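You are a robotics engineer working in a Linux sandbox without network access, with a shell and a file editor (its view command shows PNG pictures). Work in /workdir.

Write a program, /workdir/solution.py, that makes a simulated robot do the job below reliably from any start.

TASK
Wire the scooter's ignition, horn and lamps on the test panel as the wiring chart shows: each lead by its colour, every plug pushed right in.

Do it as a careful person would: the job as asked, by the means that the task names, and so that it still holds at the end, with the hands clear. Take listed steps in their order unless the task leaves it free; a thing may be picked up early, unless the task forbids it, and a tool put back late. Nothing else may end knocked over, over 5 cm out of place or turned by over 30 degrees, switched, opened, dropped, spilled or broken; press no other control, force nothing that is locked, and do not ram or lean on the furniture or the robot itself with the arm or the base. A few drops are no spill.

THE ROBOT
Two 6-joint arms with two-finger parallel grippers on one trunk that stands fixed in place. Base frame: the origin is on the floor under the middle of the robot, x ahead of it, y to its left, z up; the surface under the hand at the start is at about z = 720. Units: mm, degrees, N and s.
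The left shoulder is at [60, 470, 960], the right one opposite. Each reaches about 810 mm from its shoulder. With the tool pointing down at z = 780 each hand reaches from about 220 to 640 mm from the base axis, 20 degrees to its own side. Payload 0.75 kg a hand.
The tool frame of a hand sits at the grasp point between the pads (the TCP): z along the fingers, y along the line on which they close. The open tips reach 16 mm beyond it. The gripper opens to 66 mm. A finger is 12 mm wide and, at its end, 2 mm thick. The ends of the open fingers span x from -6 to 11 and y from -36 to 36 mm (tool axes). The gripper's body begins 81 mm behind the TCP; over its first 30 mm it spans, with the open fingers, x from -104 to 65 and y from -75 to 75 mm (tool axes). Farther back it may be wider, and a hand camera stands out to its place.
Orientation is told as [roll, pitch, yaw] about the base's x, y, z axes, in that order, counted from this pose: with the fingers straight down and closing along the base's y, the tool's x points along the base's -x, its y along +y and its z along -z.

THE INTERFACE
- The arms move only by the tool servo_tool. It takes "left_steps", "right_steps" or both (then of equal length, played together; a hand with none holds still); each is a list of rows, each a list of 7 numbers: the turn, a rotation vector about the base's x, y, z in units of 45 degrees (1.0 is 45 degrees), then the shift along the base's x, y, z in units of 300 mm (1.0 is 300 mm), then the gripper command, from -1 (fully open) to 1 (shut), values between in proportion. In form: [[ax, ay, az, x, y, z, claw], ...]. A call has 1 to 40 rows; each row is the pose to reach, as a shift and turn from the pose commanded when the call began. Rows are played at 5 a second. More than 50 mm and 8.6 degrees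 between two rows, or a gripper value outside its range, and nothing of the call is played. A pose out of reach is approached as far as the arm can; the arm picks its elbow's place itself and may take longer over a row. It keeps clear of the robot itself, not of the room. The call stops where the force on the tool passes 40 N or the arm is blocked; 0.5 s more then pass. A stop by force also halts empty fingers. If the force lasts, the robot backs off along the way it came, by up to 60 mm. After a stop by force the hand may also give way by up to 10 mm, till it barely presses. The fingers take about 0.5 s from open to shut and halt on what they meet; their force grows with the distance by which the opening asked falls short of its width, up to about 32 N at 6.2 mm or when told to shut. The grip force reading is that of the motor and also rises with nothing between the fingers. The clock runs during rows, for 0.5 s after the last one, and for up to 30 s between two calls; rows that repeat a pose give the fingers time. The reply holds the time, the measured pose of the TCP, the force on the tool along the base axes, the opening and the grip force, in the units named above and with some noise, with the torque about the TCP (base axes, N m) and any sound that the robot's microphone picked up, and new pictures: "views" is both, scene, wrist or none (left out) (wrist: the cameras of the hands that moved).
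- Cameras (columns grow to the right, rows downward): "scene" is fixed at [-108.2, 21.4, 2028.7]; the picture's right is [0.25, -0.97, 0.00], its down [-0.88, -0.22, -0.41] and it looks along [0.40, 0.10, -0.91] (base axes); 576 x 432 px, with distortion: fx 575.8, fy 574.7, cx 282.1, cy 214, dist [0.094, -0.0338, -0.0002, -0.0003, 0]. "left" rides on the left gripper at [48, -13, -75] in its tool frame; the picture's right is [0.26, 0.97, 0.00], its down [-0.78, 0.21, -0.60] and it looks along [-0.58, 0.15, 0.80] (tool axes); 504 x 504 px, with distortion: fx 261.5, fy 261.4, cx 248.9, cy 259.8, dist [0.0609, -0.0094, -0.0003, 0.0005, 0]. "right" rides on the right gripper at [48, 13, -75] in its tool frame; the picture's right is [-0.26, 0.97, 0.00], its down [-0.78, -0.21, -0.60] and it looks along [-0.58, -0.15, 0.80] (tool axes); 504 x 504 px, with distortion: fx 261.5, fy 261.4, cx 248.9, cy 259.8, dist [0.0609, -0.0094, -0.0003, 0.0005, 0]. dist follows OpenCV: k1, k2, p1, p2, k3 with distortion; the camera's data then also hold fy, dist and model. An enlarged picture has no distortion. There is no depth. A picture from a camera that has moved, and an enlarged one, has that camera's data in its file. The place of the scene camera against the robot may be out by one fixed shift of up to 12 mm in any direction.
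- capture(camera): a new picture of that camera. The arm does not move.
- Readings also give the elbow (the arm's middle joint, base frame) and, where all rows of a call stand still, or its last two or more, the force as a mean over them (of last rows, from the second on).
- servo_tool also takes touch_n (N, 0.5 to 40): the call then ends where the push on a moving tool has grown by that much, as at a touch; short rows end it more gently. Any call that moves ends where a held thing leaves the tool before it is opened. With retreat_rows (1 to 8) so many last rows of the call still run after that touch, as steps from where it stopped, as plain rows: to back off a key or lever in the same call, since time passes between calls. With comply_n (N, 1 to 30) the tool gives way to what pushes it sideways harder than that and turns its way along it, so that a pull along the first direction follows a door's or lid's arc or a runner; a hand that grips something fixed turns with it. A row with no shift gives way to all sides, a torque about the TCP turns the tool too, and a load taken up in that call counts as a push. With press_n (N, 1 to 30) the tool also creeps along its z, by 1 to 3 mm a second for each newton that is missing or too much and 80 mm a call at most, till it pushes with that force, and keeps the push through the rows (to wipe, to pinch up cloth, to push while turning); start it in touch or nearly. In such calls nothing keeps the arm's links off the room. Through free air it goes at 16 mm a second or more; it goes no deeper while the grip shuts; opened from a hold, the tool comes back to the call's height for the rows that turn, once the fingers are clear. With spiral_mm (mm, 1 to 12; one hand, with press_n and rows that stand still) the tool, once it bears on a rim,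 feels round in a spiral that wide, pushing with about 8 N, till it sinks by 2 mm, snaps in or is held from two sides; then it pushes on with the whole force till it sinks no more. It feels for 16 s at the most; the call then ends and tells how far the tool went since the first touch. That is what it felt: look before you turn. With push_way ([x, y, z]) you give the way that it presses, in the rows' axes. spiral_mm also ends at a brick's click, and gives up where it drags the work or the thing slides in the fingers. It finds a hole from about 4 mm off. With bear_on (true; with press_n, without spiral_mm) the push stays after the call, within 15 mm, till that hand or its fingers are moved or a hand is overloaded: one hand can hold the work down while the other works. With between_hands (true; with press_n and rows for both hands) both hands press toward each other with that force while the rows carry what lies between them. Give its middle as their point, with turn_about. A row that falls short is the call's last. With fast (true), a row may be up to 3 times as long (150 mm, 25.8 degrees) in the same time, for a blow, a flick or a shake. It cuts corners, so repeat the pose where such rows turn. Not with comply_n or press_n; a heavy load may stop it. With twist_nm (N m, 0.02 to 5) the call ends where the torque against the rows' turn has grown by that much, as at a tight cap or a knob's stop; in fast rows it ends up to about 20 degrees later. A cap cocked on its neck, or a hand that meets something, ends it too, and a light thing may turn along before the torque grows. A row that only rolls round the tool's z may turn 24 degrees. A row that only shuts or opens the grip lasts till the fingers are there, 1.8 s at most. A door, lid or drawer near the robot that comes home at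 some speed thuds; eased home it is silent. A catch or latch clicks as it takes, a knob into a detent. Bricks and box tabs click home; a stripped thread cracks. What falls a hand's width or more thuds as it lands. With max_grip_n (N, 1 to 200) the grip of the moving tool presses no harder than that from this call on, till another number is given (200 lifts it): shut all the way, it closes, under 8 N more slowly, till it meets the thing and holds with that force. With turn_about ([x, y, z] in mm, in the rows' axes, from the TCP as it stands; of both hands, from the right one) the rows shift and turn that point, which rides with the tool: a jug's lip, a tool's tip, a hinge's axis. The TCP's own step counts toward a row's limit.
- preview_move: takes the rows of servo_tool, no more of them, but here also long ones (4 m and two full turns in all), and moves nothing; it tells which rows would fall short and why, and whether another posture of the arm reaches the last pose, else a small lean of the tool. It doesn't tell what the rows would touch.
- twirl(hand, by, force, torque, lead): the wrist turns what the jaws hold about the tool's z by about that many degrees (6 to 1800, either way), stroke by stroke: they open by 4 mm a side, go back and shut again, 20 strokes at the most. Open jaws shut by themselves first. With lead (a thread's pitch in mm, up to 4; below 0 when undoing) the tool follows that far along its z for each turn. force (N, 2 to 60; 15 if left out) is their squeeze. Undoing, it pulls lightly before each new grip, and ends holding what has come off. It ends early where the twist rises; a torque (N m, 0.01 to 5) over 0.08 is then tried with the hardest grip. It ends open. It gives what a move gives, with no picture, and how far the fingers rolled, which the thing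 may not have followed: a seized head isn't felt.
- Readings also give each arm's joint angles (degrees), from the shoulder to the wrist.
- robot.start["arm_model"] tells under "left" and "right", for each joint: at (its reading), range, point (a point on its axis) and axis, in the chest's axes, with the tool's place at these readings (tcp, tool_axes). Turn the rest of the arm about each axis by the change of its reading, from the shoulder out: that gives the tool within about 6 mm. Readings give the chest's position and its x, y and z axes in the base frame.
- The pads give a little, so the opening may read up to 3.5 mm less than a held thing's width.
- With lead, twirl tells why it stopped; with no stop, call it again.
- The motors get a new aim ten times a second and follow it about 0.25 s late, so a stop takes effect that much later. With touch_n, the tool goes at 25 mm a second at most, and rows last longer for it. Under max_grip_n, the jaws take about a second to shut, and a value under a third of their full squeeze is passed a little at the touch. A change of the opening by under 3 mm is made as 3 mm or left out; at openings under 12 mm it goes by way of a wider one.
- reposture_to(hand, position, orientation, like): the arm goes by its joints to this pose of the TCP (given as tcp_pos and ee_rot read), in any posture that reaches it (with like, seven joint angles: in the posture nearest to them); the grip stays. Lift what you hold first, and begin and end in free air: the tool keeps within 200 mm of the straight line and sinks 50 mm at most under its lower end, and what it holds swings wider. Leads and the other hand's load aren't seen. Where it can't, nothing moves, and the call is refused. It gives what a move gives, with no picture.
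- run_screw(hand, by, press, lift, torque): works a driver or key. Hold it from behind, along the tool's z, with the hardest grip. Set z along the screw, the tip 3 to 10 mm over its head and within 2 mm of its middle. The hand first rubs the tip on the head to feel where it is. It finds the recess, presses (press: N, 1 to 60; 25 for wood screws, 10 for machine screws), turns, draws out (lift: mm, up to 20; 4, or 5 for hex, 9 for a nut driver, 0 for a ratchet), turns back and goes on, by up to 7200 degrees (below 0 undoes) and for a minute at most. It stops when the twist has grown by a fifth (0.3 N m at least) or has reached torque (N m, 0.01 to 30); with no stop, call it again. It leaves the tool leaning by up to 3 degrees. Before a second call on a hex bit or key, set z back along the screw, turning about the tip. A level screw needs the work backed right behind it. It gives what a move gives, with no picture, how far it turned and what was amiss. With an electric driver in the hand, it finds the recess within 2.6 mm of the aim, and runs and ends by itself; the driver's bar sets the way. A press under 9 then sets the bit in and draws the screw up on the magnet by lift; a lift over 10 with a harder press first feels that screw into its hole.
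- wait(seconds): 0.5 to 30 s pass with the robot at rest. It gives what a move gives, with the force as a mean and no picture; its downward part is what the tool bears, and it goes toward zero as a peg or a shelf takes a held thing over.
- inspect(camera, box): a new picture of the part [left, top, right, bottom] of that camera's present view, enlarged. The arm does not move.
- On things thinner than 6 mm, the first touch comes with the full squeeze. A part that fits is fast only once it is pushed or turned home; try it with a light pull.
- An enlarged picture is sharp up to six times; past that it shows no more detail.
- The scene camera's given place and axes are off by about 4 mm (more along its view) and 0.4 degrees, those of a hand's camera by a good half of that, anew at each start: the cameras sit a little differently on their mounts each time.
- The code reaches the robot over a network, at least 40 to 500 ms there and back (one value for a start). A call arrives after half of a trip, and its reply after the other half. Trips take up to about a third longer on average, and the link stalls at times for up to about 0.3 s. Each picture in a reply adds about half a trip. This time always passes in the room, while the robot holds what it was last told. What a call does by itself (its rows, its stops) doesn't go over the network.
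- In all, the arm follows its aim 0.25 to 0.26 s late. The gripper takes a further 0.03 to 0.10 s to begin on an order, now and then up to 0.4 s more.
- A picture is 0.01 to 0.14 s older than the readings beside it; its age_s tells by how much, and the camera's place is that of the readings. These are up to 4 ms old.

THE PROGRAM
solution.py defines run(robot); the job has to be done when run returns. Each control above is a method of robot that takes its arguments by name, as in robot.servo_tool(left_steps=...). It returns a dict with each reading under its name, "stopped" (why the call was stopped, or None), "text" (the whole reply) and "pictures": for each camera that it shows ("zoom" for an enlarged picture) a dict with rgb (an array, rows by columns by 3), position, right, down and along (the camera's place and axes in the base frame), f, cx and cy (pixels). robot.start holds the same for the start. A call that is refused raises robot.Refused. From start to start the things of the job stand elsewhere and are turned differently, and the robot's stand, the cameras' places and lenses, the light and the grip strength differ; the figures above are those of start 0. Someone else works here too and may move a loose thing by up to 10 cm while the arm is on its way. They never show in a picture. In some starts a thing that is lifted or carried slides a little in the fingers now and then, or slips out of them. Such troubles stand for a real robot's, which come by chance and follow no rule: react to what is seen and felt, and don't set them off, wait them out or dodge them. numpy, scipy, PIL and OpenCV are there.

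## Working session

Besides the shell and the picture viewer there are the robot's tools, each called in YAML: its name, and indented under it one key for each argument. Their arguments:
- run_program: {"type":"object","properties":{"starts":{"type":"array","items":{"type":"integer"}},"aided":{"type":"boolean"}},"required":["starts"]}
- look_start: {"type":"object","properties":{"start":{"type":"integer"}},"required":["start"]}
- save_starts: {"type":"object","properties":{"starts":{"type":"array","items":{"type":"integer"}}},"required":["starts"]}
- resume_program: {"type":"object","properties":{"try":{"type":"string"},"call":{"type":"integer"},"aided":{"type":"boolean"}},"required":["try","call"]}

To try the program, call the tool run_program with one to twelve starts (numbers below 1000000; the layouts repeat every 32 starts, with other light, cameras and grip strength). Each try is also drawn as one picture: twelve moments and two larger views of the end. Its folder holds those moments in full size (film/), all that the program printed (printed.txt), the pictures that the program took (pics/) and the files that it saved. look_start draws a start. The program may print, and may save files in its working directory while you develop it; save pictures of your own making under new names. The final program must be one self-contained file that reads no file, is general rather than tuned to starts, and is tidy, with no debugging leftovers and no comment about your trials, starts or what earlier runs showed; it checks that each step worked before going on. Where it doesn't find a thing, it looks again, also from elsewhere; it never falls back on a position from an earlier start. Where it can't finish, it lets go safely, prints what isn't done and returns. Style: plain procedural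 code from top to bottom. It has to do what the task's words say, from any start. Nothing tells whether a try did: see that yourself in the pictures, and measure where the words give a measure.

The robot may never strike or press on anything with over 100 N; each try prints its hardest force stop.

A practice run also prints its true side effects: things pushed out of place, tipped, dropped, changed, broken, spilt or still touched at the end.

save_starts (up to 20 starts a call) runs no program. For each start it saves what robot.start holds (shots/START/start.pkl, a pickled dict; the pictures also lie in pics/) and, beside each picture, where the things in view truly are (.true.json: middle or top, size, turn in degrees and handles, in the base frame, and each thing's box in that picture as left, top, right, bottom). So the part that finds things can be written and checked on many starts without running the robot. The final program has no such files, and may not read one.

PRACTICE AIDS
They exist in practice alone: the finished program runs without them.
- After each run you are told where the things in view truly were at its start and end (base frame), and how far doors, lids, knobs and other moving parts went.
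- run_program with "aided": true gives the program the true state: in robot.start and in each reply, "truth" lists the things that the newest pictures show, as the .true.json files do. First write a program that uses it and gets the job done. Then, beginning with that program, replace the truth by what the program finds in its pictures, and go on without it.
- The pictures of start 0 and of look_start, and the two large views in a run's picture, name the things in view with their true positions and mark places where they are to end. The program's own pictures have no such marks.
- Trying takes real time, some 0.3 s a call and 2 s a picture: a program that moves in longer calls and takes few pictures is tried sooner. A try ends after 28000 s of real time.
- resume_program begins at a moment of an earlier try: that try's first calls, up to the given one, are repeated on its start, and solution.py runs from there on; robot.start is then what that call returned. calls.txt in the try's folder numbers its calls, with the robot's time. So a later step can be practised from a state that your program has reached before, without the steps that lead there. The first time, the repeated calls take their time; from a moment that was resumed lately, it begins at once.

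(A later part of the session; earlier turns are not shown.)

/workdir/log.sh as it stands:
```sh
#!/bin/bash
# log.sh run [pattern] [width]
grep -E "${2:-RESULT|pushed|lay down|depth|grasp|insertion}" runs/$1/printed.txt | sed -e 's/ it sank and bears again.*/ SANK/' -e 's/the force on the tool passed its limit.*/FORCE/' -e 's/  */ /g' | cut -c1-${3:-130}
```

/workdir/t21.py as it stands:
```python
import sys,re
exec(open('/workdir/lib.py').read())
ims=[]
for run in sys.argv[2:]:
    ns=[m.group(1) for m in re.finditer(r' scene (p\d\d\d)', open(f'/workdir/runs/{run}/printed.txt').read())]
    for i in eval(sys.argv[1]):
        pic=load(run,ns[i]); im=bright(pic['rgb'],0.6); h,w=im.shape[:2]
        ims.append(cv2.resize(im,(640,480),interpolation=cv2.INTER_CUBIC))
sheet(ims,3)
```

run_program:
  starts: [96,98,106,110,115,117,120,126]

```text
start 96: the program ran to its end; ended at 967 s after 598 calls; force stops 0; side effects: none; picture: runs/040_start96/film.png
truly, at the start (base frame, mm): red lead middle [487.0, 461.0, 735.0]; red plug middle [462.0, 378.0, 739.0], turned -1.0 degrees; red plug middle [510.0, 377.0, 739.0], turned -1.0 degrees; yellow lead middle [398.0, 462.0, 735.0]; yellow plug middle [372.0, 379.0, 739.0], turned -1.0 degrees; yellow plug middle [420.0, 378.0, 739.0], turned -1.0 degrees; white lead middle [307.0, 464.0, 735.0]; white plug middle [282.0, 381.0, 739.0], turned -1.0 degrees; white plug middle [330.0, 380.0, 739.0], turned -1.0 degrees; green lead middle [476.0, -207.0, 735.0]; green plug middle [452.0, -123.0, 739.0], turned -1.0 degrees; green plug middle [500.0, -124.0, 739.0], turned -1.0 degrees; blue lead middle [386.0, -206.0, 735.0]; blue plug middle [362.0, -122.0, 739.0], turned -1.0 degrees; blue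 plug middle [410.0, -122.0, 739.0], turned -1.0 degrees; purple lead middle [295.0, -204.0, 735.0]
truly, at the end (base frame, mm): red lead middle [437.0, 249.0, 834.0]; red plug middle [398.0, 289.0, 779.0], turned -151.0 degrees; red plug middle [396.0, 190.0, 779.0], turned -116.0 degrees; yellow lead middle [374.0, 272.0, 853.0]; yellow plug middle [329.0, 244.0, 779.0], turned -142.0 degrees; yellow plug middle [397.0, 249.0, 779.0], turned -161.0 degrees; white lead middle [389.0, 195.0, 805.0]; white plug middle [328.0, 204.0, 779.0], turned 95.0 degrees; white plug middle [395.0, 150.0, 779.0], turned -152.0 degrees; green lead middle [365.0, 103.0, 788.0]; green plug middle [394.0, 78.0, 779.0], turned 31.0 degrees; green plug middle [327.0, 164.0, 779.0], turned -120.0 degrees; blue lead middle [381.0, 66.0, 804.0]; blue plug middle [392.0, -13.0, 779.0], turned 32.0 degrees; blue plug middle [326.0, 124.0, 779.0], turned -61.0 degrees; purple lead middle [364.0, 53.0, 811.0]

start 98: the program ran to its end; ended at 1102 s after 632 calls; force stops 0; side effects: none; picture: runs/040_start98/film.png
truly, at the start (base frame, mm): red lead middle [576.0, 426.0, 735.0]; red plug middle [553.0, 342.0, 739.0], turned 1.0 degrees; red plug middle [601.0, 343.0, 739.0], turned 1.0 degrees; yellow lead middle [487.0, 425.0, 735.0]; yellow plug middle [463.0, 342.0, 739.0], turned 1.0 degrees; yellow plug middle [511.0, 342.0, 739.0], turned 1.0 degrees; white lead middle [396.0, 425.0, 735.0]; white plug middle [373.0, 341.0, 739.0], turned 1.0 degrees; white plug middle [421.0, 341.0, 739.0], turned 1.0 degrees; green lead middle [583.0, -242.0, 735.0]; green plug middle [557.0, -158.0, 739.0], turned 1.0 degrees; green plug middle [605.0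, -158.0, 739.0], turned 1.0 degrees; blue lead middle [493.0, -243.0, 735.0]; blue plug middle [467.0, -159.0, 739.0], turned 1.0 degrees; blue plug middle [515.0, -159.0, 739.0], turned 1.0 degrees; purple lead middle [402.0, -244.0, 735.0]
truly, at the end (base frame, mm): red lead middle [529.0, 214.0, 840.0]; red plug middle [492.0, 254.0, 779.0], turned -174.0 degrees; red plug middle [493.0, 154.0, 779.0], turned -125.0 degrees; yellow lead middle [470.0, 235.0, 851.0]; yellow plug middle [424.0, 206.0, 779.0], turned -167.0 degrees; yellow plug middle [492.0, 214.0, 779.0], turned -162.0 degrees; white lead middle [469.0, 153.0, 800.0]; white plug middle [425.0, 166.0, 779.0], turned 64.0 degrees; white plug middle [493.0, 114.0, 779.0], turned -155.0 degrees; green lead middle [461.0, 61.0, 793.0]; green plug middle [494.0, 42.0, 779.0], turned 18.0 degrees; green plug middle [425.0, 126.0, 779.0], turned -166.0 degrees; blue lead middle [489.0, 24.0, 801.0]; blue plug middle [495.0, -48.0, 779.0], turned 12.0 degrees; blue plug middle [425.0, 86.0, 779.0], turned -129.0 degrees; purple lead middle [468.0, 15.0, 837.0]

start 106: the program ran to its end; ended at 1231 s after 771 calls; force stops 0; side effects: none; picture: runs/040_start106/film.png
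truly, at the start (base frame, mm): red lead middle [534.0, 507.0, 735.0]; red plug middle [509.0, 424.0, 739.0], turned 0.0 degrees; red plug middle [557.0, 423.0, 739.0], turned -1.0 degrees; yellow lead middle [444.0, 508.0, 735.0]; yellow plug middle [419.0, 424.0, 739.0], turned 0.0 degrees; yellow plug middle [467.0, 424.0, 739.0], turned -1.0 degrees; white lead middle [353.0, 509.0, 735.0]; white plug middle [329.0, 425.0, 739.0], turned 0.0 degrees; white plug middle [377.0, 425.0, 739.0], turned -1.0 degrees; green lead middle [528.0, -161.0, 735.0]; green plug middle [504.0, -77.0, 739.0], turned 0.0 degrees; green plug middle [552.0, -78.0, 739.0], turned 0.0 degrees; blue lead middle [438.0, -160.0, 735.0]; blue plug middle [414.0, -77.0, 739.0], turned 0.0 degrees; blue plug middle [462.0, -77.0, 739.0], turned 0.0 degrees; purple lead middle [347.0, -160.0, 735.0]
truly, at the end (base frame, mm): red lead middle [487.0, 295.0, 809.0]; red plug middle [445.0, 334.0, 779.0], turned -158.0 degrees; red plug middle [444.0, 234.0, 779.0], turned -121.0 degrees; yellow lead middle [423.0, 318.0, 850.0]; yellow plug middle [376.0, 287.0, 779.0], turned -152.0 degrees; yellow plug middle [444.0, 294.0, 779.0], turned -158.0 degrees; white lead middle [438.0, 240.0, 804.0]; white plug middle [376.0, 247.0, 779.0], turned 88.0 degrees; white plug middle [444.0, 194.0, 779.0], turned -151.0 degrees; green lead middle [414.0, 145.0, 789.0]; green plug middle [443.0, 122.0, 779.0], turned 39.0 degrees; green plug middle [376.0, 207.0, 779.0], turned -129.0 degrees; blue lead middle [407.0, 78.0, 803.0]; blue plug middle [442.0, 32.0, 779.0], turned 33.0 degrees; blue plug middle [375.0, 167.0, 779.0], turned -145.0 degrees; purple lead middle [419.0, 99.0, 831.0]

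start 110: the program ran to its end; ended at 1007 s after 581 calls; force stops 0; side effects: none; picture: runs/040_start110/film.png
truly, at the start (base frame, mm): red lead middle [475.0, 480.0, 735.0]; red plug middle [452.0, 396.0, 739.0], turned 1.0 degrees; red plug middle [500.0, 397.0, 739.0], turned 1.0 degrees; yellow lead middle [385.0, 479.0, 735.0]; yellow plug middle [362.0, 395.0, 739.0], turned 1.0 degrees; yellow plug middle [410.0, 396.0, 739.0], turned 1.0 degrees; white lead middle [294.0, 477.0, 735.0]; white plug middle [272.0, 393.0, 739.0], turned 1.0 degrees; white plug middle [320.0, 394.0, 739.0], turned 1.0 degrees; green lead middle [486.0, -188.0, 735.0]; green plug middle [459.0, -105.0, 739.0], turned 1.0 degrees; green plug middle [507.0, -104.0, 739.0], turned 1.0 degrees; blue lead middle [396.0, -189.0, 735.0]; blue plug middle [369.0, -106.0, 739.0], turned 1.0 degrees; blue plug middle [417.0, -105.0, 739.0], turned 1.0 degrees; purple lead middle [305.0, -191.0, 735.0]
truly, at the end (base frame, mm): red lead middle [430.0, 270.0, 838.0]; red plug middle [392.0, 307.0, 779.0], turned -142.0 degrees; red plug middle [394.0, 207.0, 779.0], turned -116.0 degrees; yellow lead middle [370.0, 288.0, 852.0]; yellow plug middle [325.0, 259.0, 779.0], turned -136.0 degrees; yellow plug middle [393.0, 267.0, 779.0], turned -158.0 degrees; white lead middle [377.0, 220.0, 797.0]; white plug middle [326.0, 219.0, 779.0], turned 132.0 degrees; white plug middle [395.0, 167.0, 779.0], turned -146.0 degrees; green lead middle [367.0, 119.0, 789.0]; green plug middle [396.0, 95.0, 779.0], turned 34.0 degrees; green plug middle [327.0, 179.0, 779.0], turned -115.0 degrees; blue lead middle [382.0, 86.0, 812.0]; blue plug middle [397.0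, 5.0, 779.0], turned 28.0 degrees; blue plug middle [327.0, 139.0, 779.0], turned -45.0 degrees; purple lead middle [357.0, 77.0, 800.0]

start 115: the program ran to its end; ended at 998 s after 598 calls; force stops 0; side effects: none; picture: runs/040_start115/film.png
truly, at the start (base frame, mm): red lead middle [528.0, 504.0, 735.0]; red plug middle [504.0, 420.0, 739.0], turned 0.0 degrees; red plug middle [552.0, 420.0, 739.0], turned 0.0 degrees; yellow lead middle [438.0, 503.0, 735.0]; yellow plug middle [414.0, 419.0, 739.0], turned 0.0 degrees; yellow plug middle [462.0, 420.0, 739.0], turned 0.0 degrees; white lead middle [347.0, 503.0, 735.0]; white plug middle [324.0, 419.0, 739.0], turned 0.0 degrees; white plug middle [372.0, 419.0, 739.0], turned 0.0 degrees; green lead middle [530.0, -165.0, 735.0]; green plug middle [505.0, -81.0, 739.0], turned 0.0 degrees; green plug middle [553.0, -81.0, 739.0], turned 0.0 degrees; blue lead middle [440.0, -165.0, 735.0]; blue plug middle [415.0, -82.0, 739.0], turned 0.0 degrees; blue plug middle [463.0, -81.0, 739.0], turned 0.0 degrees; purple lead middle [349.0, -165.0, 735.0]
truly, at the end (base frame, mm): red lead middle [482.0, 297.0, 814.0]; red plug middle [442.0, 330.0, 779.0], turned -148.0 degrees; red plug middle [443.0, 230.0, 779.0], turned -119.0 degrees; yellow lead middle [421.0, 315.0, 849.0]; yellow plug middle [374.0, 283.0, 779.0], turned -164.0 degrees; yellow plug middle [442.0, 290.0, 779.0], turned -155.0 degrees; white lead middle [440.0, 250.0, 825.0]; white plug middle [375.0, 243.0, 779.0], turned -147.0 degrees; white plug middle [443.0, 190.0, 779.0], turned -152.0 degrees; green lead middle [413.0, 143.0, 788.0]; green plug middle [443.0, 118.0, 779.0], turned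 39.0 degrees; green plug middle [375.0, 203.0, 779.0], turned -125.0 degrees; blue lead middle [429.0, 93.0, 796.0]; blue plug middle [443.0, 28.0, 779.0], turned 30.0 degrees; blue plug middle [375.0, 163.0, 779.0], turned -149.0 degrees; purple lead middle [419.0, 94.0, 830.0]

start 117: the program ran to its end; ended at 942 s after 581 calls; force stops 0; side effects: none; picture: runs/040_start117/film.png
truly, at the start (base frame, mm): red lead middle [583.0, 462.0, 735.0]; red plug middle [559.0, 378.0, 739.0], turned 0.0 degrees; red plug middle [607.0, 378.0, 739.0], turned 0.0 degrees; yellow lead middle [493.0, 461.0, 735.0]; yellow plug middle [469.0, 378.0, 739.0], turned 0.0 degrees; yellow plug middle [517.0, 378.0, 739.0], turned 0.0 degrees; white lead middle [402.0, 461.0, 735.0]; white plug middle [379.0, 378.0, 739.0], turned 0.0 degrees; white plug middle [427.0, 378.0, 739.0], turned 0.0 degrees; green lead middle [583.0, -207.0, 735.0]; green plug middle [558.0, -123.0, 739.0], turned 0.0 degrees; green plug middle [606.0, -123.0, 739.0], turned 0.0 degrees; blue lead middle [493.0, -207.0, 735.0]; blue plug middle [468.0, -123.0, 739.0], turned 0.0 degrees; blue plug middle [516.0, -123.0, 739.0], turned 0.0 degrees; purple lead middle [402.0, -207.0, 735.0]
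truly, at the end (base frame, mm): red lead middle [538.0, 250.0, 829.0]; red plug middle [497.0, 288.0, 779.0], turned -156.0 degrees; red plug middle [497.0, 188.0, 779.0], turned -115.0 degrees; yellow lead middle [476.0, 272.0, 849.0]; yellow plug middle [429.0, 242.0, 779.0], turned -178.0 degrees; yellow plug middle [497.0, 248.0, 779.0], turned -160.0 degrees; white lead middle [491.0, 192.0, 807.0]; white plug middle [429.0, 201.0, 779.0], turned 60.0 degrees; white plug middle [497.0, 148.0, 779.0], turned -148.0 degrees; green lead middle [467.0, 99.0, 789.0]; green plug middle [497.0, 76.0, 779.0], turned 32.0 degrees; green plug middle [429.0, 161.0, 779.0], turned -146.0 degrees; blue lead middle [459.0, 32.0, 807.0]; blue plug middle [497.0, -14.0, 779.0], turned 19.0 degrees; blue plug middle [429.0, 121.0, 779.0], turned -171.0 degrees; purple lead middle [471.0, 50.0, 835.0]

start 120: the program ran to its end; ended at 922 s after 589 calls; force stops 0; side effects: none; picture: runs/040_start120/film.png
truly, at the start (base frame, mm): red lead middle [528.0, 408.0, 735.0]; red plug middle [504.0, 324.0, 739.0], turned 0.0 degrees; red plug middle [552.0, 324.0, 739.0], turned 0.0 degrees; yellow lead middle [438.0, 408.0, 735.0]; yellow plug middle [414.0, 324.0, 739.0], turned 0.0 degrees; yellow plug middle [462.0, 324.0, 739.0], turned 0.0 degrees; white lead middle [347.0, 408.0, 735.0]; white plug middle [324.0, 325.0, 739.0], turned 0.0 degrees; white plug middle [372.0, 325.0, 739.0], turned 0.0 degrees; green lead middle [525.0, -261.0, 735.0]; green plug middle [501.0, -177.0, 739.0], turned 0.0 degrees; green plug middle [549.0, -177.0, 739.0], turned 0.0 degrees; blue lead middle [435.0, -260.0, 735.0]; blue plug middle [411.0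, -177.0, 739.0], turned 0.0 degrees; blue plug middle [459.0, -177.0, 739.0], turned 0.0 degrees; purple lead middle [344.0, -260.0, 735.0]
truly, at the end (base frame, mm): red lead middle [483.0, 195.0, 830.0]; red plug middle [441.0, 237.0, 779.0], turned -160.0 degrees; red plug middle [441.0, 137.0, 779.0], turned -118.0 degrees; yellow lead middle [420.0, 218.0, 852.0]; yellow plug middle [373.0, 190.0, 779.0], turned -163.0 degrees; yellow plug middle [441.0, 197.0, 779.0], turned -158.0 degrees; white lead middle [438.0, 150.0, 816.0]; white plug middle [373.0, 150.0, 779.0], turned 119.0 degrees; white plug middle [441.0, 97.0, 779.0], turned -155.0 degrees; green lead middle [411.0, 47.0, 790.0]; green plug middle [441.0, 25.0, 779.0], turned 32.0 degrees; green plug middle [373.0, 110.0, 778.0], turned -162.0 degrees; blue lead middle [429.0, 4.0, 802.0]; blue plug middle [440.0, -66.0, 779.0], turned 14.0 degrees; blue plug middle [373.0, 70.0, 779.0], turned -89.0 degrees; purple lead middle [417.0, 0.0, 829.0]

start 126: the program ran to its end; ended at 955 s after 564 calls; force stops 0; side effects: none; picture: runs/040_start126/film.png
truly, at the start (base frame, mm): red lead middle [635.0, 438.0, 735.0]; red plug middle [610.0, 355.0, 739.0], turned -1.0 degrees; red plug middle [658.0, 354.0, 739.0], turned -1.0 degrees; yellow lead middle [545.0, 440.0, 735.0]; yellow plug middle [520.0, 356.0, 739.0], turned -1.0 degrees; yellow plug middle [568.0, 356.0, 739.0], turned -1.0 degrees; white lead middle [454.0, 441.0, 735.0]; white plug middle [430.0, 358.0, 739.0], turned -1.0 degrees; white plug middle [478.0, 357.0, 739.0], turned -1.0 degrees; green lead middle [625.0, -230.0, 735.0]; green plug middle [601.0, -146.0, 739.0], turned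 -1.0 degrees; green plug middle [649.0, -147.0, 739.0], turned -1.0 degrees; blue lead middle [535.0, -229.0, 735.0]; blue plug middle [511.0, -145.0, 739.0], turned -1.0 degrees; blue plug middle [559.0, -145.0, 739.0], turned -1.0 degrees; purple lead middle [444.0, -227.0, 735.0]
truly, at the end (base frame, mm): red lead middle [589.0, 226.0, 828.0]; red plug middle [546.0, 268.0, 779.0], turned -160.0 degrees; red plug middle [545.0, 168.0, 779.0], turned -126.0 degrees; yellow lead middle [525.0, 250.0, 851.0]; yellow plug middle [478.0, 222.0, 779.0], turned -175.0 degrees; yellow plug middle [546.0, 228.0, 779.0], turned -160.0 degrees; white lead middle [540.0, 179.0, 809.0]; white plug middle [477.0, 182.0, 778.0], turned 110.0 degrees; white plug middle [544.0, 128.0, 779.0], turned -160.0 degrees; green lead middle [512.0, 75.0, 791.0]; green plug middle [543.0, 56.0, 779.0], turned 28.0 degrees; green plug middle [477.0, 142.0, 779.0], turned -178.0 degrees; blue lead middle [537.0, 39.0, 797.0]; blue plug middle [542.0, -34.0, 779.0], turned 18.0 degrees; blue plug middle [476.0, 102.0, 779.0], turned -109.0 degrees; purple lead middle [517.0, 30.0, 836.0]
```

```bash
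cd /workdir; for r in 96 98 106 110 115 117 120 126; do echo "== $r"; grep -E "Not done|refused|stays|STOP|LOST|FLIPPED|SHORT| rest | tow |unseen|RESULT.*(False|True True True)" runs/040_start$r/printed.txt | grep -v "True True False" | grep -vE "^RESULT.*True True False" | sed -e 's/  */ /g' -e 's/ |.*//' | cut -c1-170; echo -n "shorts: "; grep -E " short |^RESULT" runs/040_start$r/printed.txt | awk '/^RESULT/{printf "| "; next} {printf "%s ", $4} END {print ""}'; done; python3 t21.py "[-1]" 040_start96 040_start98 040_start106 040_start110 040_start115 040_start117 040_start120 040_start126
```

```text
== 96
dumped COIL_STOP at 346.0
dumped SWITCH_STOP at 402.8
 931.3 r checked COIL STOP 0.54
 940.3 l checked SWITCH STOP None
 949.9 l checked SWITCH STOP None
 960.5 l checked SWITCH STOP 0.11
 960.5 l unseen (SWITCH IN) ()
shorts: -0.32 | -0.08 | -0.18 | -0.45 | -0.36 | -0.77 | 0.55 -0.14 | -0.24 | 3.70 2.44 0.54 -0.10 | -0.41 | 1.75 0.04 | -0.11 | 
== 98
dumped COIL_STOP at 449.1
dumped SWITCH_STOP at 516.3
1052.2 r checked COIL STOP 0.39
1062.3 l checked SWITCH STOP None
1086.3 l checked SWITCH STOP None
1093.7 l checked SWITCH STOP 0.26
1093.7 l unseen (SWITCH IN) ()
shorts: -0.32 | 2.56 -0.33 | 3.27 -0.22 | -0.34 | 0.42 0.45 | -0.05 | -0.28 | -0.04 | 4.03 0.49 -0.46 | -0.30 | -0.24 | 0.03 | 
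== 106
dumped COIL_STOP at 412.5
dumped SWITCH_STOP at 473.6
RESULT purple SWITCH TAIL True True True
1117.1 r checked COIL STOP 0.29
1127.5 l checked SWITCH STOP None
1133.7 l checked SWITCH STOP None
1141.0 l checked SWITCH STOP 0.35
1141.0 l unseen (SWITCH IN) (SWITCH TAIL)
1190.3 l checked COIL STOP None
1195.3 l checked SWITCH STOP None
1205.8 l checked COIL STOP 0.25
1210.3 l checked SWITCH STOP None
1225.4 l checked SWITCH STOP 0.46
1225.4 l unseen (SWITCH IN, SWITCH HORN, SWITCH HEAD) ()
shorts: -0.41 | 1.11 -0.28 | -0.41 | 4.36 -0.24 | -0.26 | -0.47 | 4.34 1.89 -0.14 | -0.39 | 3.69 1.71 0.88 -0.04 | 1.13 -0.12 | 3.79 0.71 0.22 | 0.41 -0.13 | 0.48 0.02 
== 110
dumped COIL_STOP at 411.6
dumped SWITCH_STOP at 502.7
 964.0 r checked COIL STOP 0.48
 976.0 l checked SWITCH STOP None
 988.2 l checked SWITCH STOP None
 999.6 l checked SWITCH STOP 0.37
 999.6 l unseen (SWITCH IN) ()
shorts: -0.31 | 1.65 -0.23 | 0.09 | 1.83 -0.30 | -0.00 | -0.17 | -0.27 | -0.43 | -0.30 | -0.40 | 4.34 -0.28 | 0.04 | 
== 115
dumped COIL_STOP at 371.1
dumped SWITCH_STOP at 428.8
 960.0 r checked COIL STOP 0.41
 971.1 l checked SWITCH STOP None
 982.0 l checked SWITCH STOP None
 992.8 l checked SWITCH STOP 0.62
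 992.8 l unseen (SWITCH IN) ()
shorts: -0.18 | 3.66 -0.18 | -0.30 | -0.09 | -0.49 | -0.05 | -0.24 | -0.28 | 3.59 0.57 -0.26 | -0.21 | 4.21 0.05 | 1.81 -0.28 | 
== 117
dumped COIL_STOP at 350.1
dumped SWITCH_STOP at 411.8
 909.4 r checked COIL STOP 0.32
 918.2 l checked SWITCH STOP None
 929.2 l checked SWITCH STOP None
 936.1 l checked SWITCH STOP 0.79
 936.1 l unseen (SWITCH IN) ()
shorts: -0.33 | -0.24 | -0.35 | -0.08 | -0.27 | 0.31 | 0.40 0.03 | -0.39 | 0.92 -0.43 | -0.16 | 0.44 0.07 | -0.63 | 
== 120
dumped COIL_STOP at 358.9
dumped SWITCH_STOP at 421.1
 866.6 r checked COIL STOP 0.48
 875.3 l checked SWITCH STOP None
 896.2 l checked SWITCH STOP None
 915.3 l checked SWITCH STOP 0.22
 915.3 l unseen (SWITCH IN, TAIL LAMP TAIL) ()
shorts: -0.16 | -0.23 | -0.57 | -0.23 | 1.06 -0.21 | -0.31 | 2.09 0.04 | -0.24 | -0.15 | 1.67 -0.23 | -0.45 | -0.13 | 
== 126
dumped COIL_STOP at 378.7
dumped SWITCH_STOP at 468.4
 568.3 l rest 7.43 ([-150.0 80.0 -28.5], 124.27)
 925.5 r checked COIL STOP 0.26
 935.3 l checked SWITCH STOP None
 941.4 l checked SWITCH STOP None
 948.6 l checked SWITCH STOP 0.05
 948.6 l unseen (SWITCH IN) ()
shorts: -0.24 | 0.25 | 3.68 -0.34 | 0.06 | -0.07 | 0.36 -0.26 | -0.03 | 0.01 | -0.07 | -0.48 | -0.40 | -0.25 | 
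```

View /workdir/tmp/m.png

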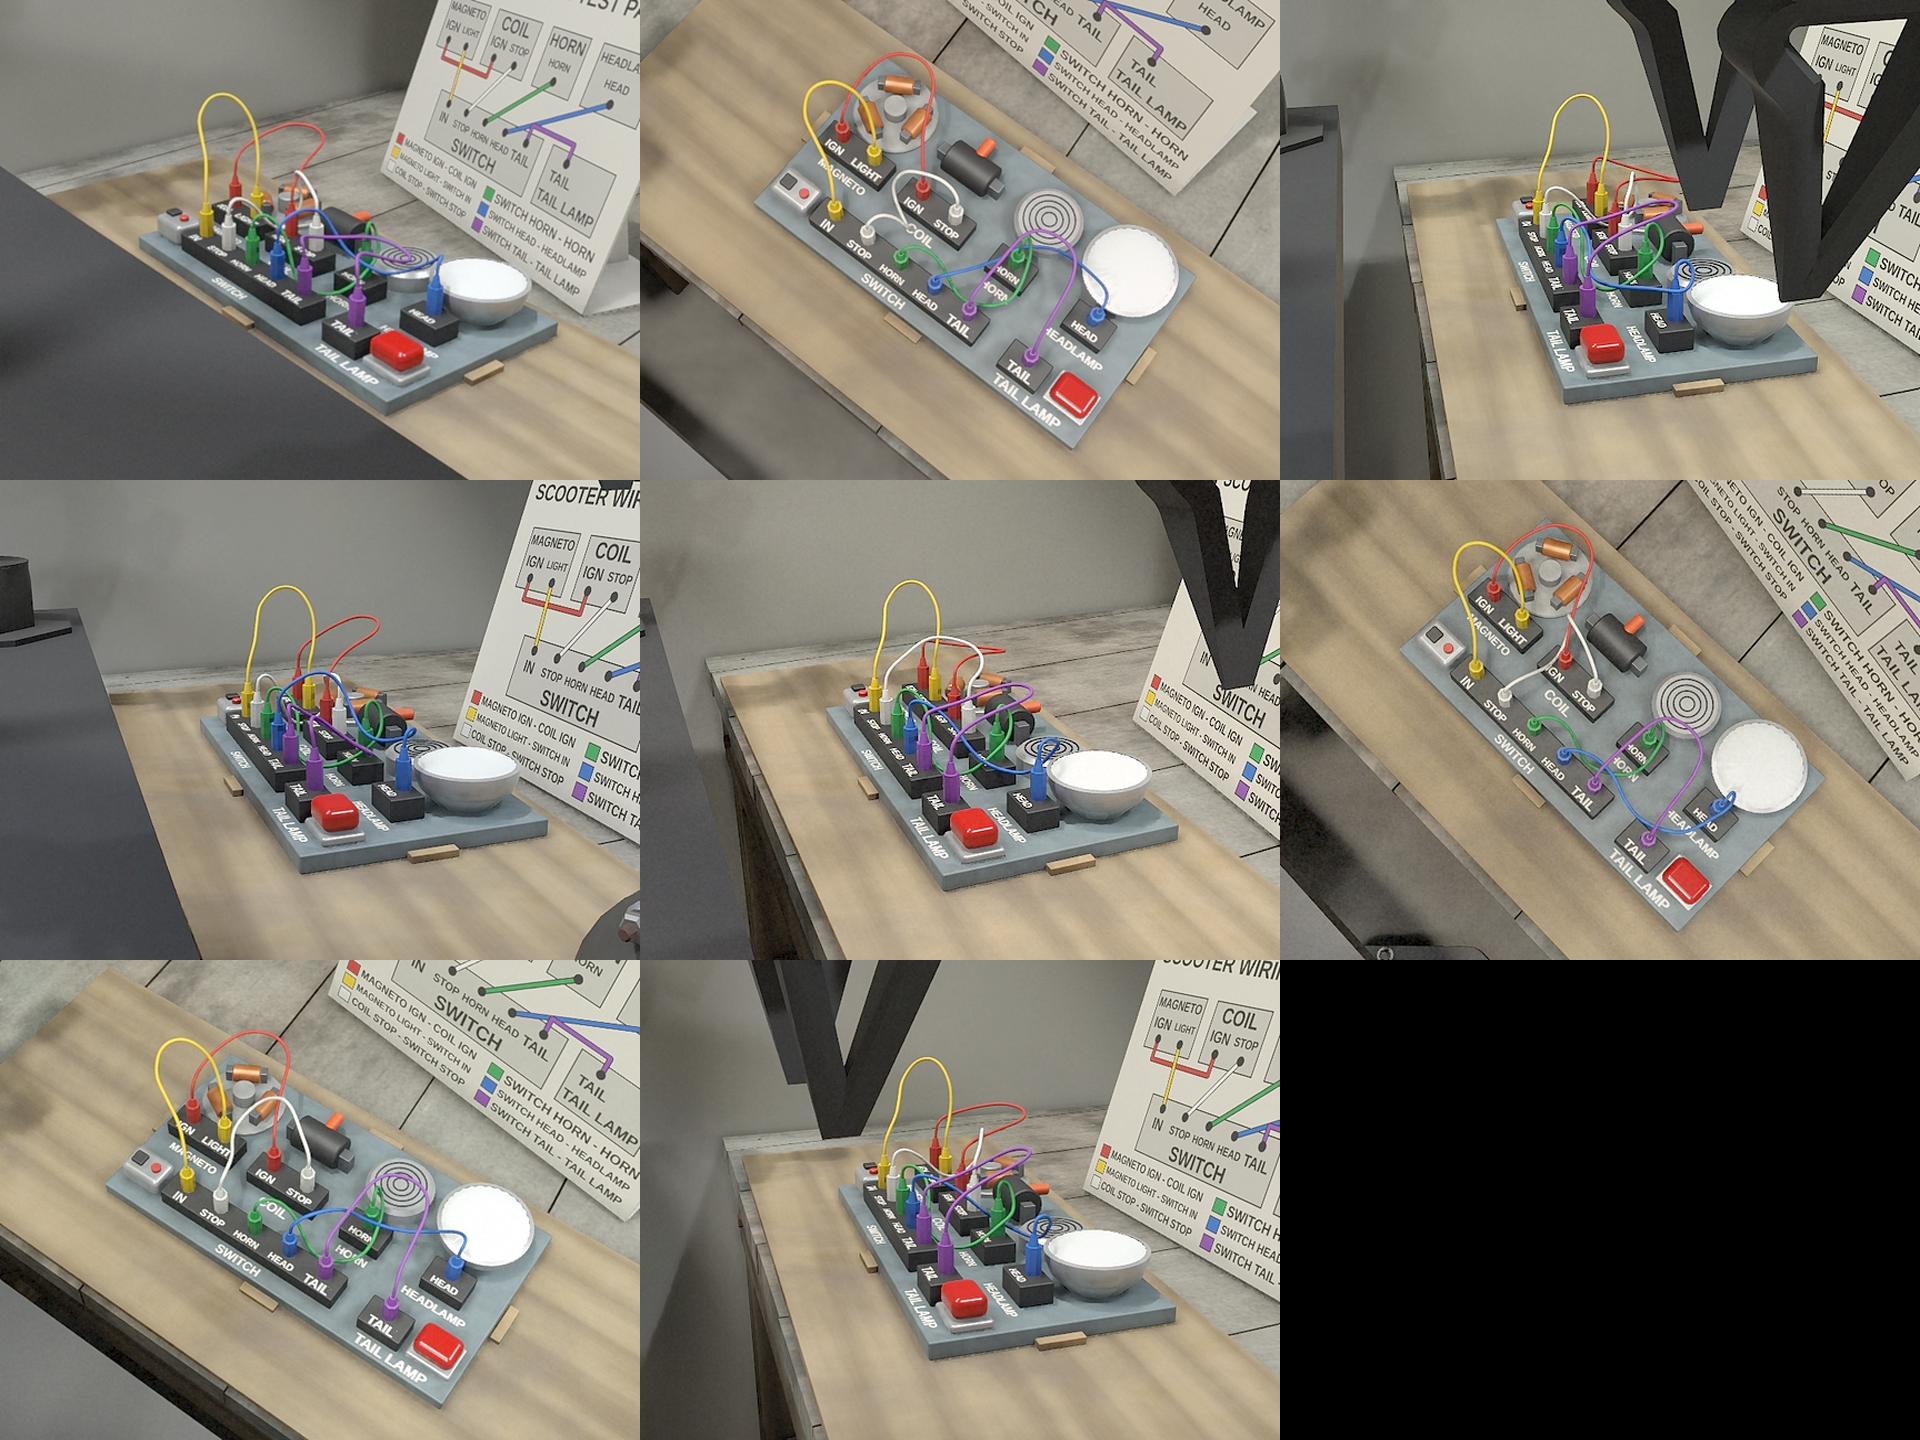

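```bash
cd /workdir && for r in 96 98 106 110 115 117 120 126; do echo "== $r"; grep -E " options | grasp | insertion | enter |^RESULT| overlook | held | STOP  " runs/040_start$r/printed.txt | awk '/^RESULT/{printf "| "; next} / overlook /{printf "v"} / options /{printf "o"} / grasp /{printf "g%.0f", $4} / insertion /{printf "i%.0f", $4} / enter /{printf "e"} / STOP  /{printf "S"} / held /{if ($6>3) printf "(m%.0f)", $6} END {print ""}'; done; python3 -c "
from PIL import Image
im=Image.open('runs/040_start106/film.png'); print(im.size)"; ls runs/040_start106 runs/040_start106/film | grep -v pkl
```

```text
== 96
vog1i0e| vog4i0e| vog2i1e| vog2i0e| vog1i0e| vog3i1e| vog3i0e| vog4i1e| vog3i0e| vog5i1e| vog5i2e| vog1i1e| 
== 98
vog2i0e| vog5i0e| vog1i0e| vog1i0e| vog1i0e| vog1i0e| vog5i2e| vog1i0e| vog3(m4)i4e| vog5i0e| vog2i0e| vog0i0ei0e| 
== 106
vog2i0e| vog4i0e| vog2i1e| vog4i1ei3e| vog1i0e| vog3i1e| vog6i3e| vog3i0e| vog2i0e| vog1i0e| vog4i1e(m4)| vog1i1e| 
== 110
vog2i0e| vog4i0e| vog3i1e| vog3i1e| vog2i0e| vvvvvog2i1e| vog4i1e| vog4i1e| vog2i0e| vog4i2e| vog5i2e| vog4i1e| 
== 115
vog2i0e| vog4i0e(m4)| vog2i1e| vog4i0e| vog1i0e| vog2i1e| vog6i2e| vog3i0e| vog2i0e(m4)| vog1i0e| vog3i3e| vog0i0e| 
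== 117
vog3i0e| vog6i0e| vog2i0e| vog2i0e| vog2i0e| vog1i0e| vog7i2e| vog4i0e| vog2i3e| vog6i0e| vog3i1e| vog0i0e| 
== 120
vog1i0e| vog5i0e| vog2i0e| vog2i0e| vog1i0e| vog1i0e| vog3i0e(m7)| vog4i0e| vog2i0ei0e| vog6i2e| vog3i1e| vog0i0e| 
== 126
vog4i0e| vog6i0e| vog2(m4)i0e| vog4i0e| vog1i0e| vog2i0e| vog10i3e| vog9vog4i0e| vog3i1e| vog9i0e| vog3i1e| vog0i0e| 
(1280, 1000)
runs/040_start106:
calls.txt
film
film.png
pics
printed.txt
solution.py

runs/040_start106/film:
00_0s.png
01_41s.png
02_95s.png
03_139s.png
04_200s.png
05_287s.png
06_446s.png
07_613s.png
08_756s.png
09_890s.png
10_1095s.png
11_1231s.png
```

View /workdir/runs/040_start106/film.png

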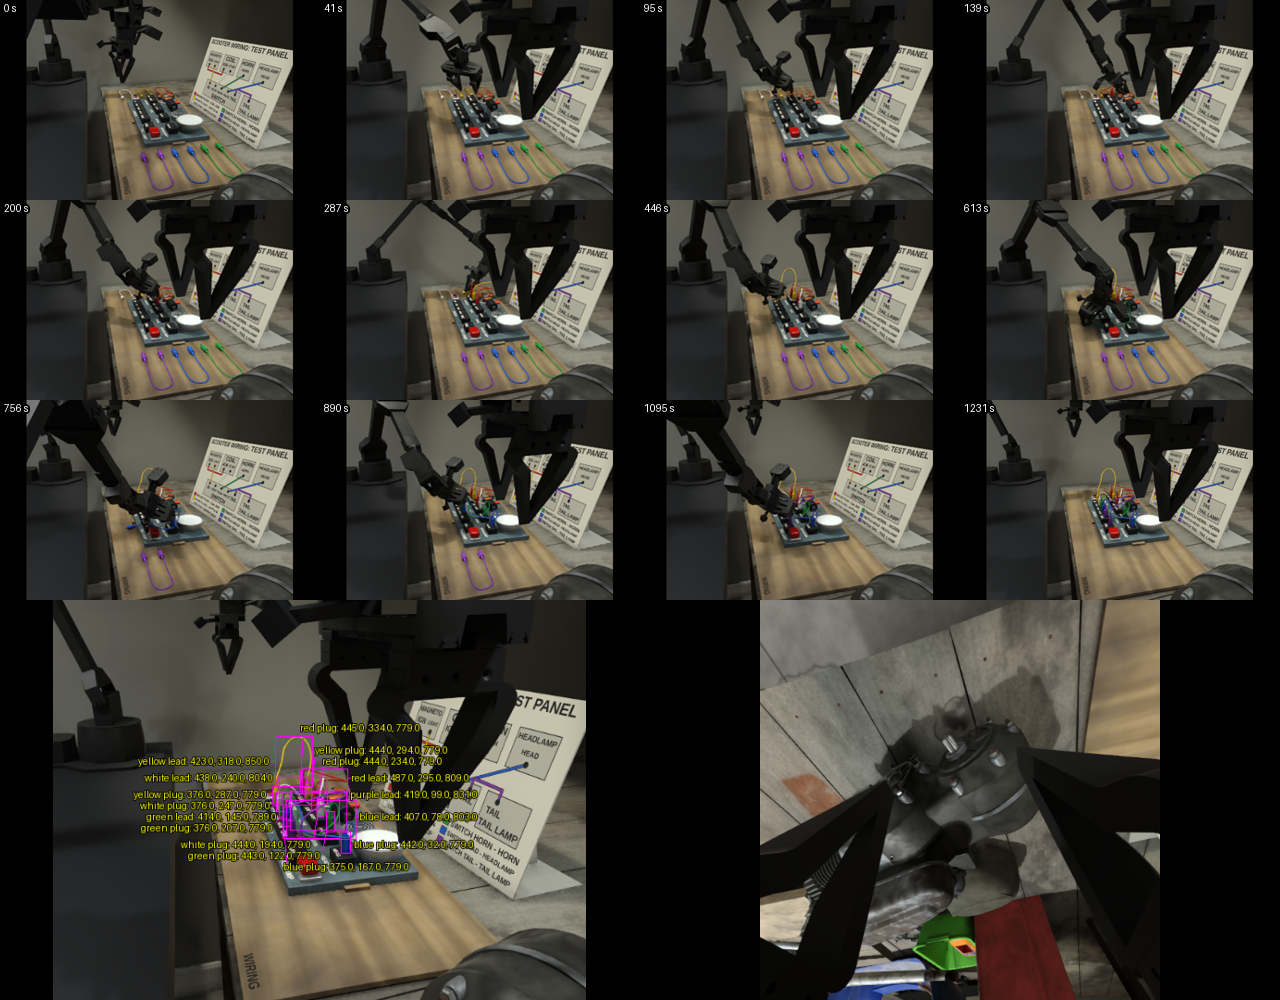

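```bash
cd /workdir && for d in runs/027_* runs/028_* runs/035_* runs/040_*; do echo -n "$(basename $d) LOST=$(grep -c LOST $d/printed.txt) first grasps: "; grep -E " grasp |^RESULT" $d/printed.txt | sed -e 's/  */ /g' | awk 'BEGIN{n=0;f=1} /^RESULT/{n++; f=1; next} f&&n%2==0{match($0,/\[[^]]*\]/); split(substr($0,RSTART+1,RLENGTH-2),a," "); printf "(%d,%d) ",a[1],a[2]; f=0} END{print ""}'; done; ./log.sh 040_start110 "RESULT|overlook|plug p|grasp" 200 | awk '/RESULT white COIL/{f=1} f{print} /RESULT white SWITCH/{exit}'; ./log.sh 040_start120 "RESULT|held|pushed|enter|grasp|wave|short" 200 | awk '/RESULT white SWITCH/{f=1} f{print} /RESULT green HORN/{exit}'
```

```text
027_start30 LOST=0 first grasps: (62,253) (20,253) (-69,253) (109,-252) (19,-252) (-69,-252) 
027_start5 LOST=0 first grasps: (62,252) (19,253) (-71,254) (109,-252) (19,-251) (-70,-250) 
028_start33 LOST=5 first grasps: (62,252) (20,252) (-69,253) (62,-253) (21,-253) (-69,-252) (-66,-115) 
028_start35 LOST=0 first grasps: (61,252) (20,253) (-70,253) (109,-252) (20,-252) (-71,-261) 
028_start38 LOST=0 first grasps: (62,253) (20,252) (-68,252) (110,-252) (20,-252) (-72,-258) 
028_start45 LOST=3 first grasps: (62,254) (20,253) (-69,253) (108,-252) 
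028_start49 LOST=39 first grasps: (62,253) (20,253) (-117,252) (109,-253) (20,-252) (-82,-268) (-83,-265) (-86,-265) 
028_start55 LOST=0 first grasps: (62,253) (20,252) (-70,253) (110,-252) (19,-252) (-70,-252) 
035_start57 LOST=0 first grasps: (62,253) (20,252) (-69,252) (62,-253) (-27,-252) (-68,-252) 
035_start65 LOST=0 first grasps: (62,252) (20,252) (-68,252) (62,-253) (-27,-253) (-68,-252) (-147,-238) 
035_start67 LOST=0 first grasps: (62,252) (20,253) (-69,252) (62,-252) (-27,-252) (-69,-252) 
035_start77 LOST=0 first grasps: (62,254) (20,252) (-69,253) (62,-253) (-27,-253) (-69,-252) 
035_start81 LOST=0 first grasps: (62,253) (20,253) (-69,253) (62,-252) (-27,-252) (-69,-252) 
035_start87 LOST=0 first grasps: (62,253) (20,253) (-70,253) (62,-252) (-28,-252) (-69,-252) 
040_start106 LOST=0 first grasps: (62,252) (20,252) (-69,252) (62,-252) (-28,-252) (-68,-251) 
040_start110 LOST=0 first grasps: (62,252) (20,252) (-69,252) (61,-252) (-28,-252) (-70,-252) 
040_start115 LOST=0 first grasps: (61,254) (20,252) (-69,253) (62,-252) (-28,-252) (-69,-252) 
040_start117 LOST=0 first grasps: (62,251) (19,252) (-69,252) (62,-252) (-28,-252) (-69,-252) 
040_start120 LOST=0 first grasps: (62,253) (20,252) (-69,252) (62,-252) (-27,-253) (-69,-252) 
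040_start126 LOST=0 first grasps: (62,252) (20,252) (-69,253) (62,-252) (-28,-252) (-69,-252) 
040_start96 LOST=0 first grasps: (62,252) (20,252) (-69,252) (62,-252) (-27,-252) (-68,-251) 
040_start98 LOST=0 first grasps: (62,252) (20,253) (-70,253) (62,-253) (-28,-252) (-69,-252) 
RESULT white COIL STOP True True False
 417.6 l overlook p071 [-145.0 42.0 -36.0] 42 | -140 30 148 q -57 6 111 1 65 0 g 65.7
 417.6 l plug p072 white 0.68 0 [-33.8 -36.5 -10.2] [0.52 -0.30 -0.80] | -140 30 148 q -57 6 111 1 64 0 g 65.7
 417.6 l plug p073 white 0.92 0.37 [-122.1 42.5 -97.6] [-0.97 0.11 -0.23] | -140 30 148 q -57 6 111 1 64 0 g 65.7
 417.6 l plug p074 white 0.68 0 [2.7 -68.2 -20.7] [-0.50 0.38 0.78] | -140 30 148 q -57 6 111 1 64 0 g 65.7
 417.6 l plug p075 white 0.90 0 [-70.4 153.2 -18.3] [0.40 0.26 -0.88] | -140 31 148 q -57 6 111 1 64 0 g 65.7
 417.6 l plug p076 white 0.66 0 [-24.2 -118.6 -26.5] [-0.48 0.50 0.72] | -140 31 148 q -57 6 111 1 64 0 g 65.7
 425.1 l overlook p077 [-145.0 42.0 -36.0] 25 | -135 43 145 q -56 5 113 3 63 -58 g 65.7
 425.1 l plug p078 white 1.00 0 [111.1 -166.6 -14.0] [-0.79 0.47 0.39] | -135 43 145 q -56 5 113 3 63 -58 g 65.7
 425.1 l plug p079 white 0.77 0 [-28.6 162.0 -18.6] [-0.40 -0.41 0.82] | -135 43 145 q -56 5 113 3 63 -58 g 65.7
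 425.1 l plug p080 white 0.80 0 [-67.4 126.2 -28.0] [0.42 0.33 -0.84] | -135 43 145 q -56 5 113 3 63 -58 g 65.7
 425.1 l plug p081 white 0.76 0.18 [-70.9 -139.5 -33.8] [-0.16 -0.57 -0.80] | -135 43 145 q -56 5 113 3 63 -58 g 65.7
 425.1 l plug p082 white 0.94 0.36 [-124.5 52.4 -84.0] [-1.00 0.07 -0.01] | -135 44 145 q -56 5 113 3 63 -58 g 65.7
 434.8 l overlook p083 [-145.0 42.0 -36.0] 27 | -151 34 146 q -58 5 113 1 64 59 g 65.7
 434.8 l plug p084 white 0.90 0 [22.6 9.4 -9.1] [-0.43 0.29 0.86] | -151 34 146 q -58 5 113 1 64 59 g 65.7
 434.8 l plug p085 white 0.86 0 [-30.3 35.6 -18.8] [0.44 -0.12 -0.89] | -151 34 146 q -58 5 113 1 64 59 g 65.7
 434.8 l plug p086 white 0.91 0.13 [-138.5 51.8 16.0] [-0.40 -0.29 0.87] | -151 34 146 q -58 5 113 1 64 59 g 65.7
 434.8 l plug p087 white 0.83 0 [91.5 -184.0 -11.8] [0.59 -0.64 -0.48] | -151 34 146 q -58 5 113 1 64 59 g 65.7
 434.8 l plug p088 white 0.80 0 [39.3 -47.4 -15.9] [-0.73 0.39 0.56] | -151 34 146 q -58 5 113 1 64 59 g 65.7
 442.0 l overlook p089 (-140, 0, -36.00) 41 | -133 -9 138 q -60 13 103 3 65 1 g 65.7
 442.0 l plug p090 white 0.91 0 [-24.3 140.9 -26.6] [0.53 0.38 -0.76] | -133 -9 138 q -60 13 103 3 65 1 g 65.7
 442.0 l plug p091 white 0.96 0.36 [-130.4 51.1 -60.5] [-0.96 0.08 -0.28] | -133 -9 138 q -60 13 103 3 65 1 g 65.7
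 442.0 l plug p092 white 0.63 0 [-40.7 -50.6 1.4] [-0.50 0.29 0.82] | -133 -9 138 q -60 13 103 3 65 1 g 65.7
 442.0 l plug p093 white 0.84 0 [39.2 -48.1 -15.0] [-0.60 0.16 0.79] | -133 -9 138 q -60 13 103 3 65 1 g 65.7
 442.0 l plug p094 white 0.85 0.27 [98.1 -81.4 28.0] [-0.90 0.43 -0.02] | -133 -9 138 q -60 13 103 3 65 1 g 65.7
 449.8 l overlook p095 (-110, 100, -36.00) 32 | -103 93 147 q -46 1 117 2 62 0 g 65.7
 449.8 l plug p096 white 0.84 0 [-28.3 162.9 -18.7] [-0.37 -0.16 0.92] | -103 93 147 q -46 1 117 2 62 0 g 65.7
 449.8 l plug p097 white 0.95 0.80 [-135.1 48.7 -22.1] [-0.88 0.10 -0.46] | -103 93 147 q -46 1 117 2 62 0 g 65.7
 449.8 l grasp 2.16 (32, 56, -12, 0) [-135.1 48.7 -22.1] 173.66 | -103 93 147 q -46 1 117 2 62 0 g 65.7
 457.1 l plug p098 white 0.90 0.83 [-135.4 48.2 -22.1] [-0.88 0.10 -0.47] | -134 41 30 q -57 25 110 4 58 -57 g 31.7
 459.2 l plug p099 white 0.53 0.85 [-135.5 48.4 -22.7] [-0.88 0.10 -0.46] | -131 43 -1 q -56 29 111 4 52 -55 g 31.7
 500.9 l plug p104 white 0.13 0.76 [-66.9 74.1 12.5] [-0.00 0.03 -1.00] | -75 56 36 q -68 46 92 44 90 -145 g 26.5
RESULT white SWITCH STOP True True False
RESULT white SWITCH STOP True True False
 430.6 r grasp 3.29 (32, 50, 0, 0) [62.4 -252.7 -29.1] 90.00 | 64 -250 126 q 33 43 55 1 86 -1 g 66.0
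 448.6 r held p083 0.82 1.61 True [1.5 0.2 12.8] 50.33 | 66 -261 11 q 18 45 87 56 50 71 g 12.8
 448.6 r wave ([66.0 -260.9 280.0], 110.00) | 66 -261 11 q 18 45 87 56 50 71 g 12.8
 457.6 r wave ([-170.5 25.6 280.0], 130.00) | 65 -263 289 q 31 16 73 3 66 -50 g 12.8
 461.0 r wave ([-165.0 10.6 209.0], 110.00) | -179 24 289 q 78 30 57 -30 66 0 g 12.8
 462.8 r wave ([-140.4 -57.1 180.0], 110.00) | -167 5 221 q 74 33 61 -21 67 0 g 12.8
 464.8 r wave ([-117.4 -120.0 125.0], 110.00) | -146 -60 194 q 69 22 84 -21 54 0 g 12.8
 470.7 r held p084 0.71 1.53 True [1.4 0.1 13.4] 57.41 | -11 -56 47 q 62 46 81 -69 38 96 g 12.8
 472.6 r held p086 0.76 0.22 True [1.4 0.0 13.5] 58.51 | -7 -50 49 q 62 47 84 -89 37 117 g 12.8
 477.8 r enter [-0.2 -2.5 1.8] [0.5 0.3 3.6] [-0.2 -1.0 -1.5] [0.1 -0.2 -2.8] | -9 -54 32 q 62 49 84 -89 37 116 g 12.8
 493.4 r pushed B 3 [-0.7 -0.4 -5.2] 6 4 [-0.3 -1.1 -7.5] 8 9 [0.0 -1.6 -7.9] 13 13 [0.2 -1.8 -8.5] 17 17 [-0.5 -1.9 -10.8] 18 20 [-1.8 -1.3 -12.7] 18 22 [-4.1 -0.6 -16.9] 19 | -11 -56 18 q 63 51 84 -
 494.5 r held p087 0.75 7.17 True [-4.3 0.1 11.9] 54.75 | -12 -54 17 q 63 51 84 -94 39 121 g 12.8
 497.6 r short 2.09 | -23 -56 38 q 64 47 87 -93 39 120 g 25.6
 512.1 r pushed B 12 [-0.4 -1.1 27.7] 11 17 [-0.7 -1.2 27.5] 18 22 [-1.0 -1.5 26.6] 22 * 25 [-1.1 -1.8 26.0] 24 * | -6 -55 42 q 62 48 85 -96 39 121 g 6.9
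 515.6 r short 0.04 | -16 -56 62 q 63 45 88 -94 39 121 g 25.9
RESULT green HORN HORN True True False
```

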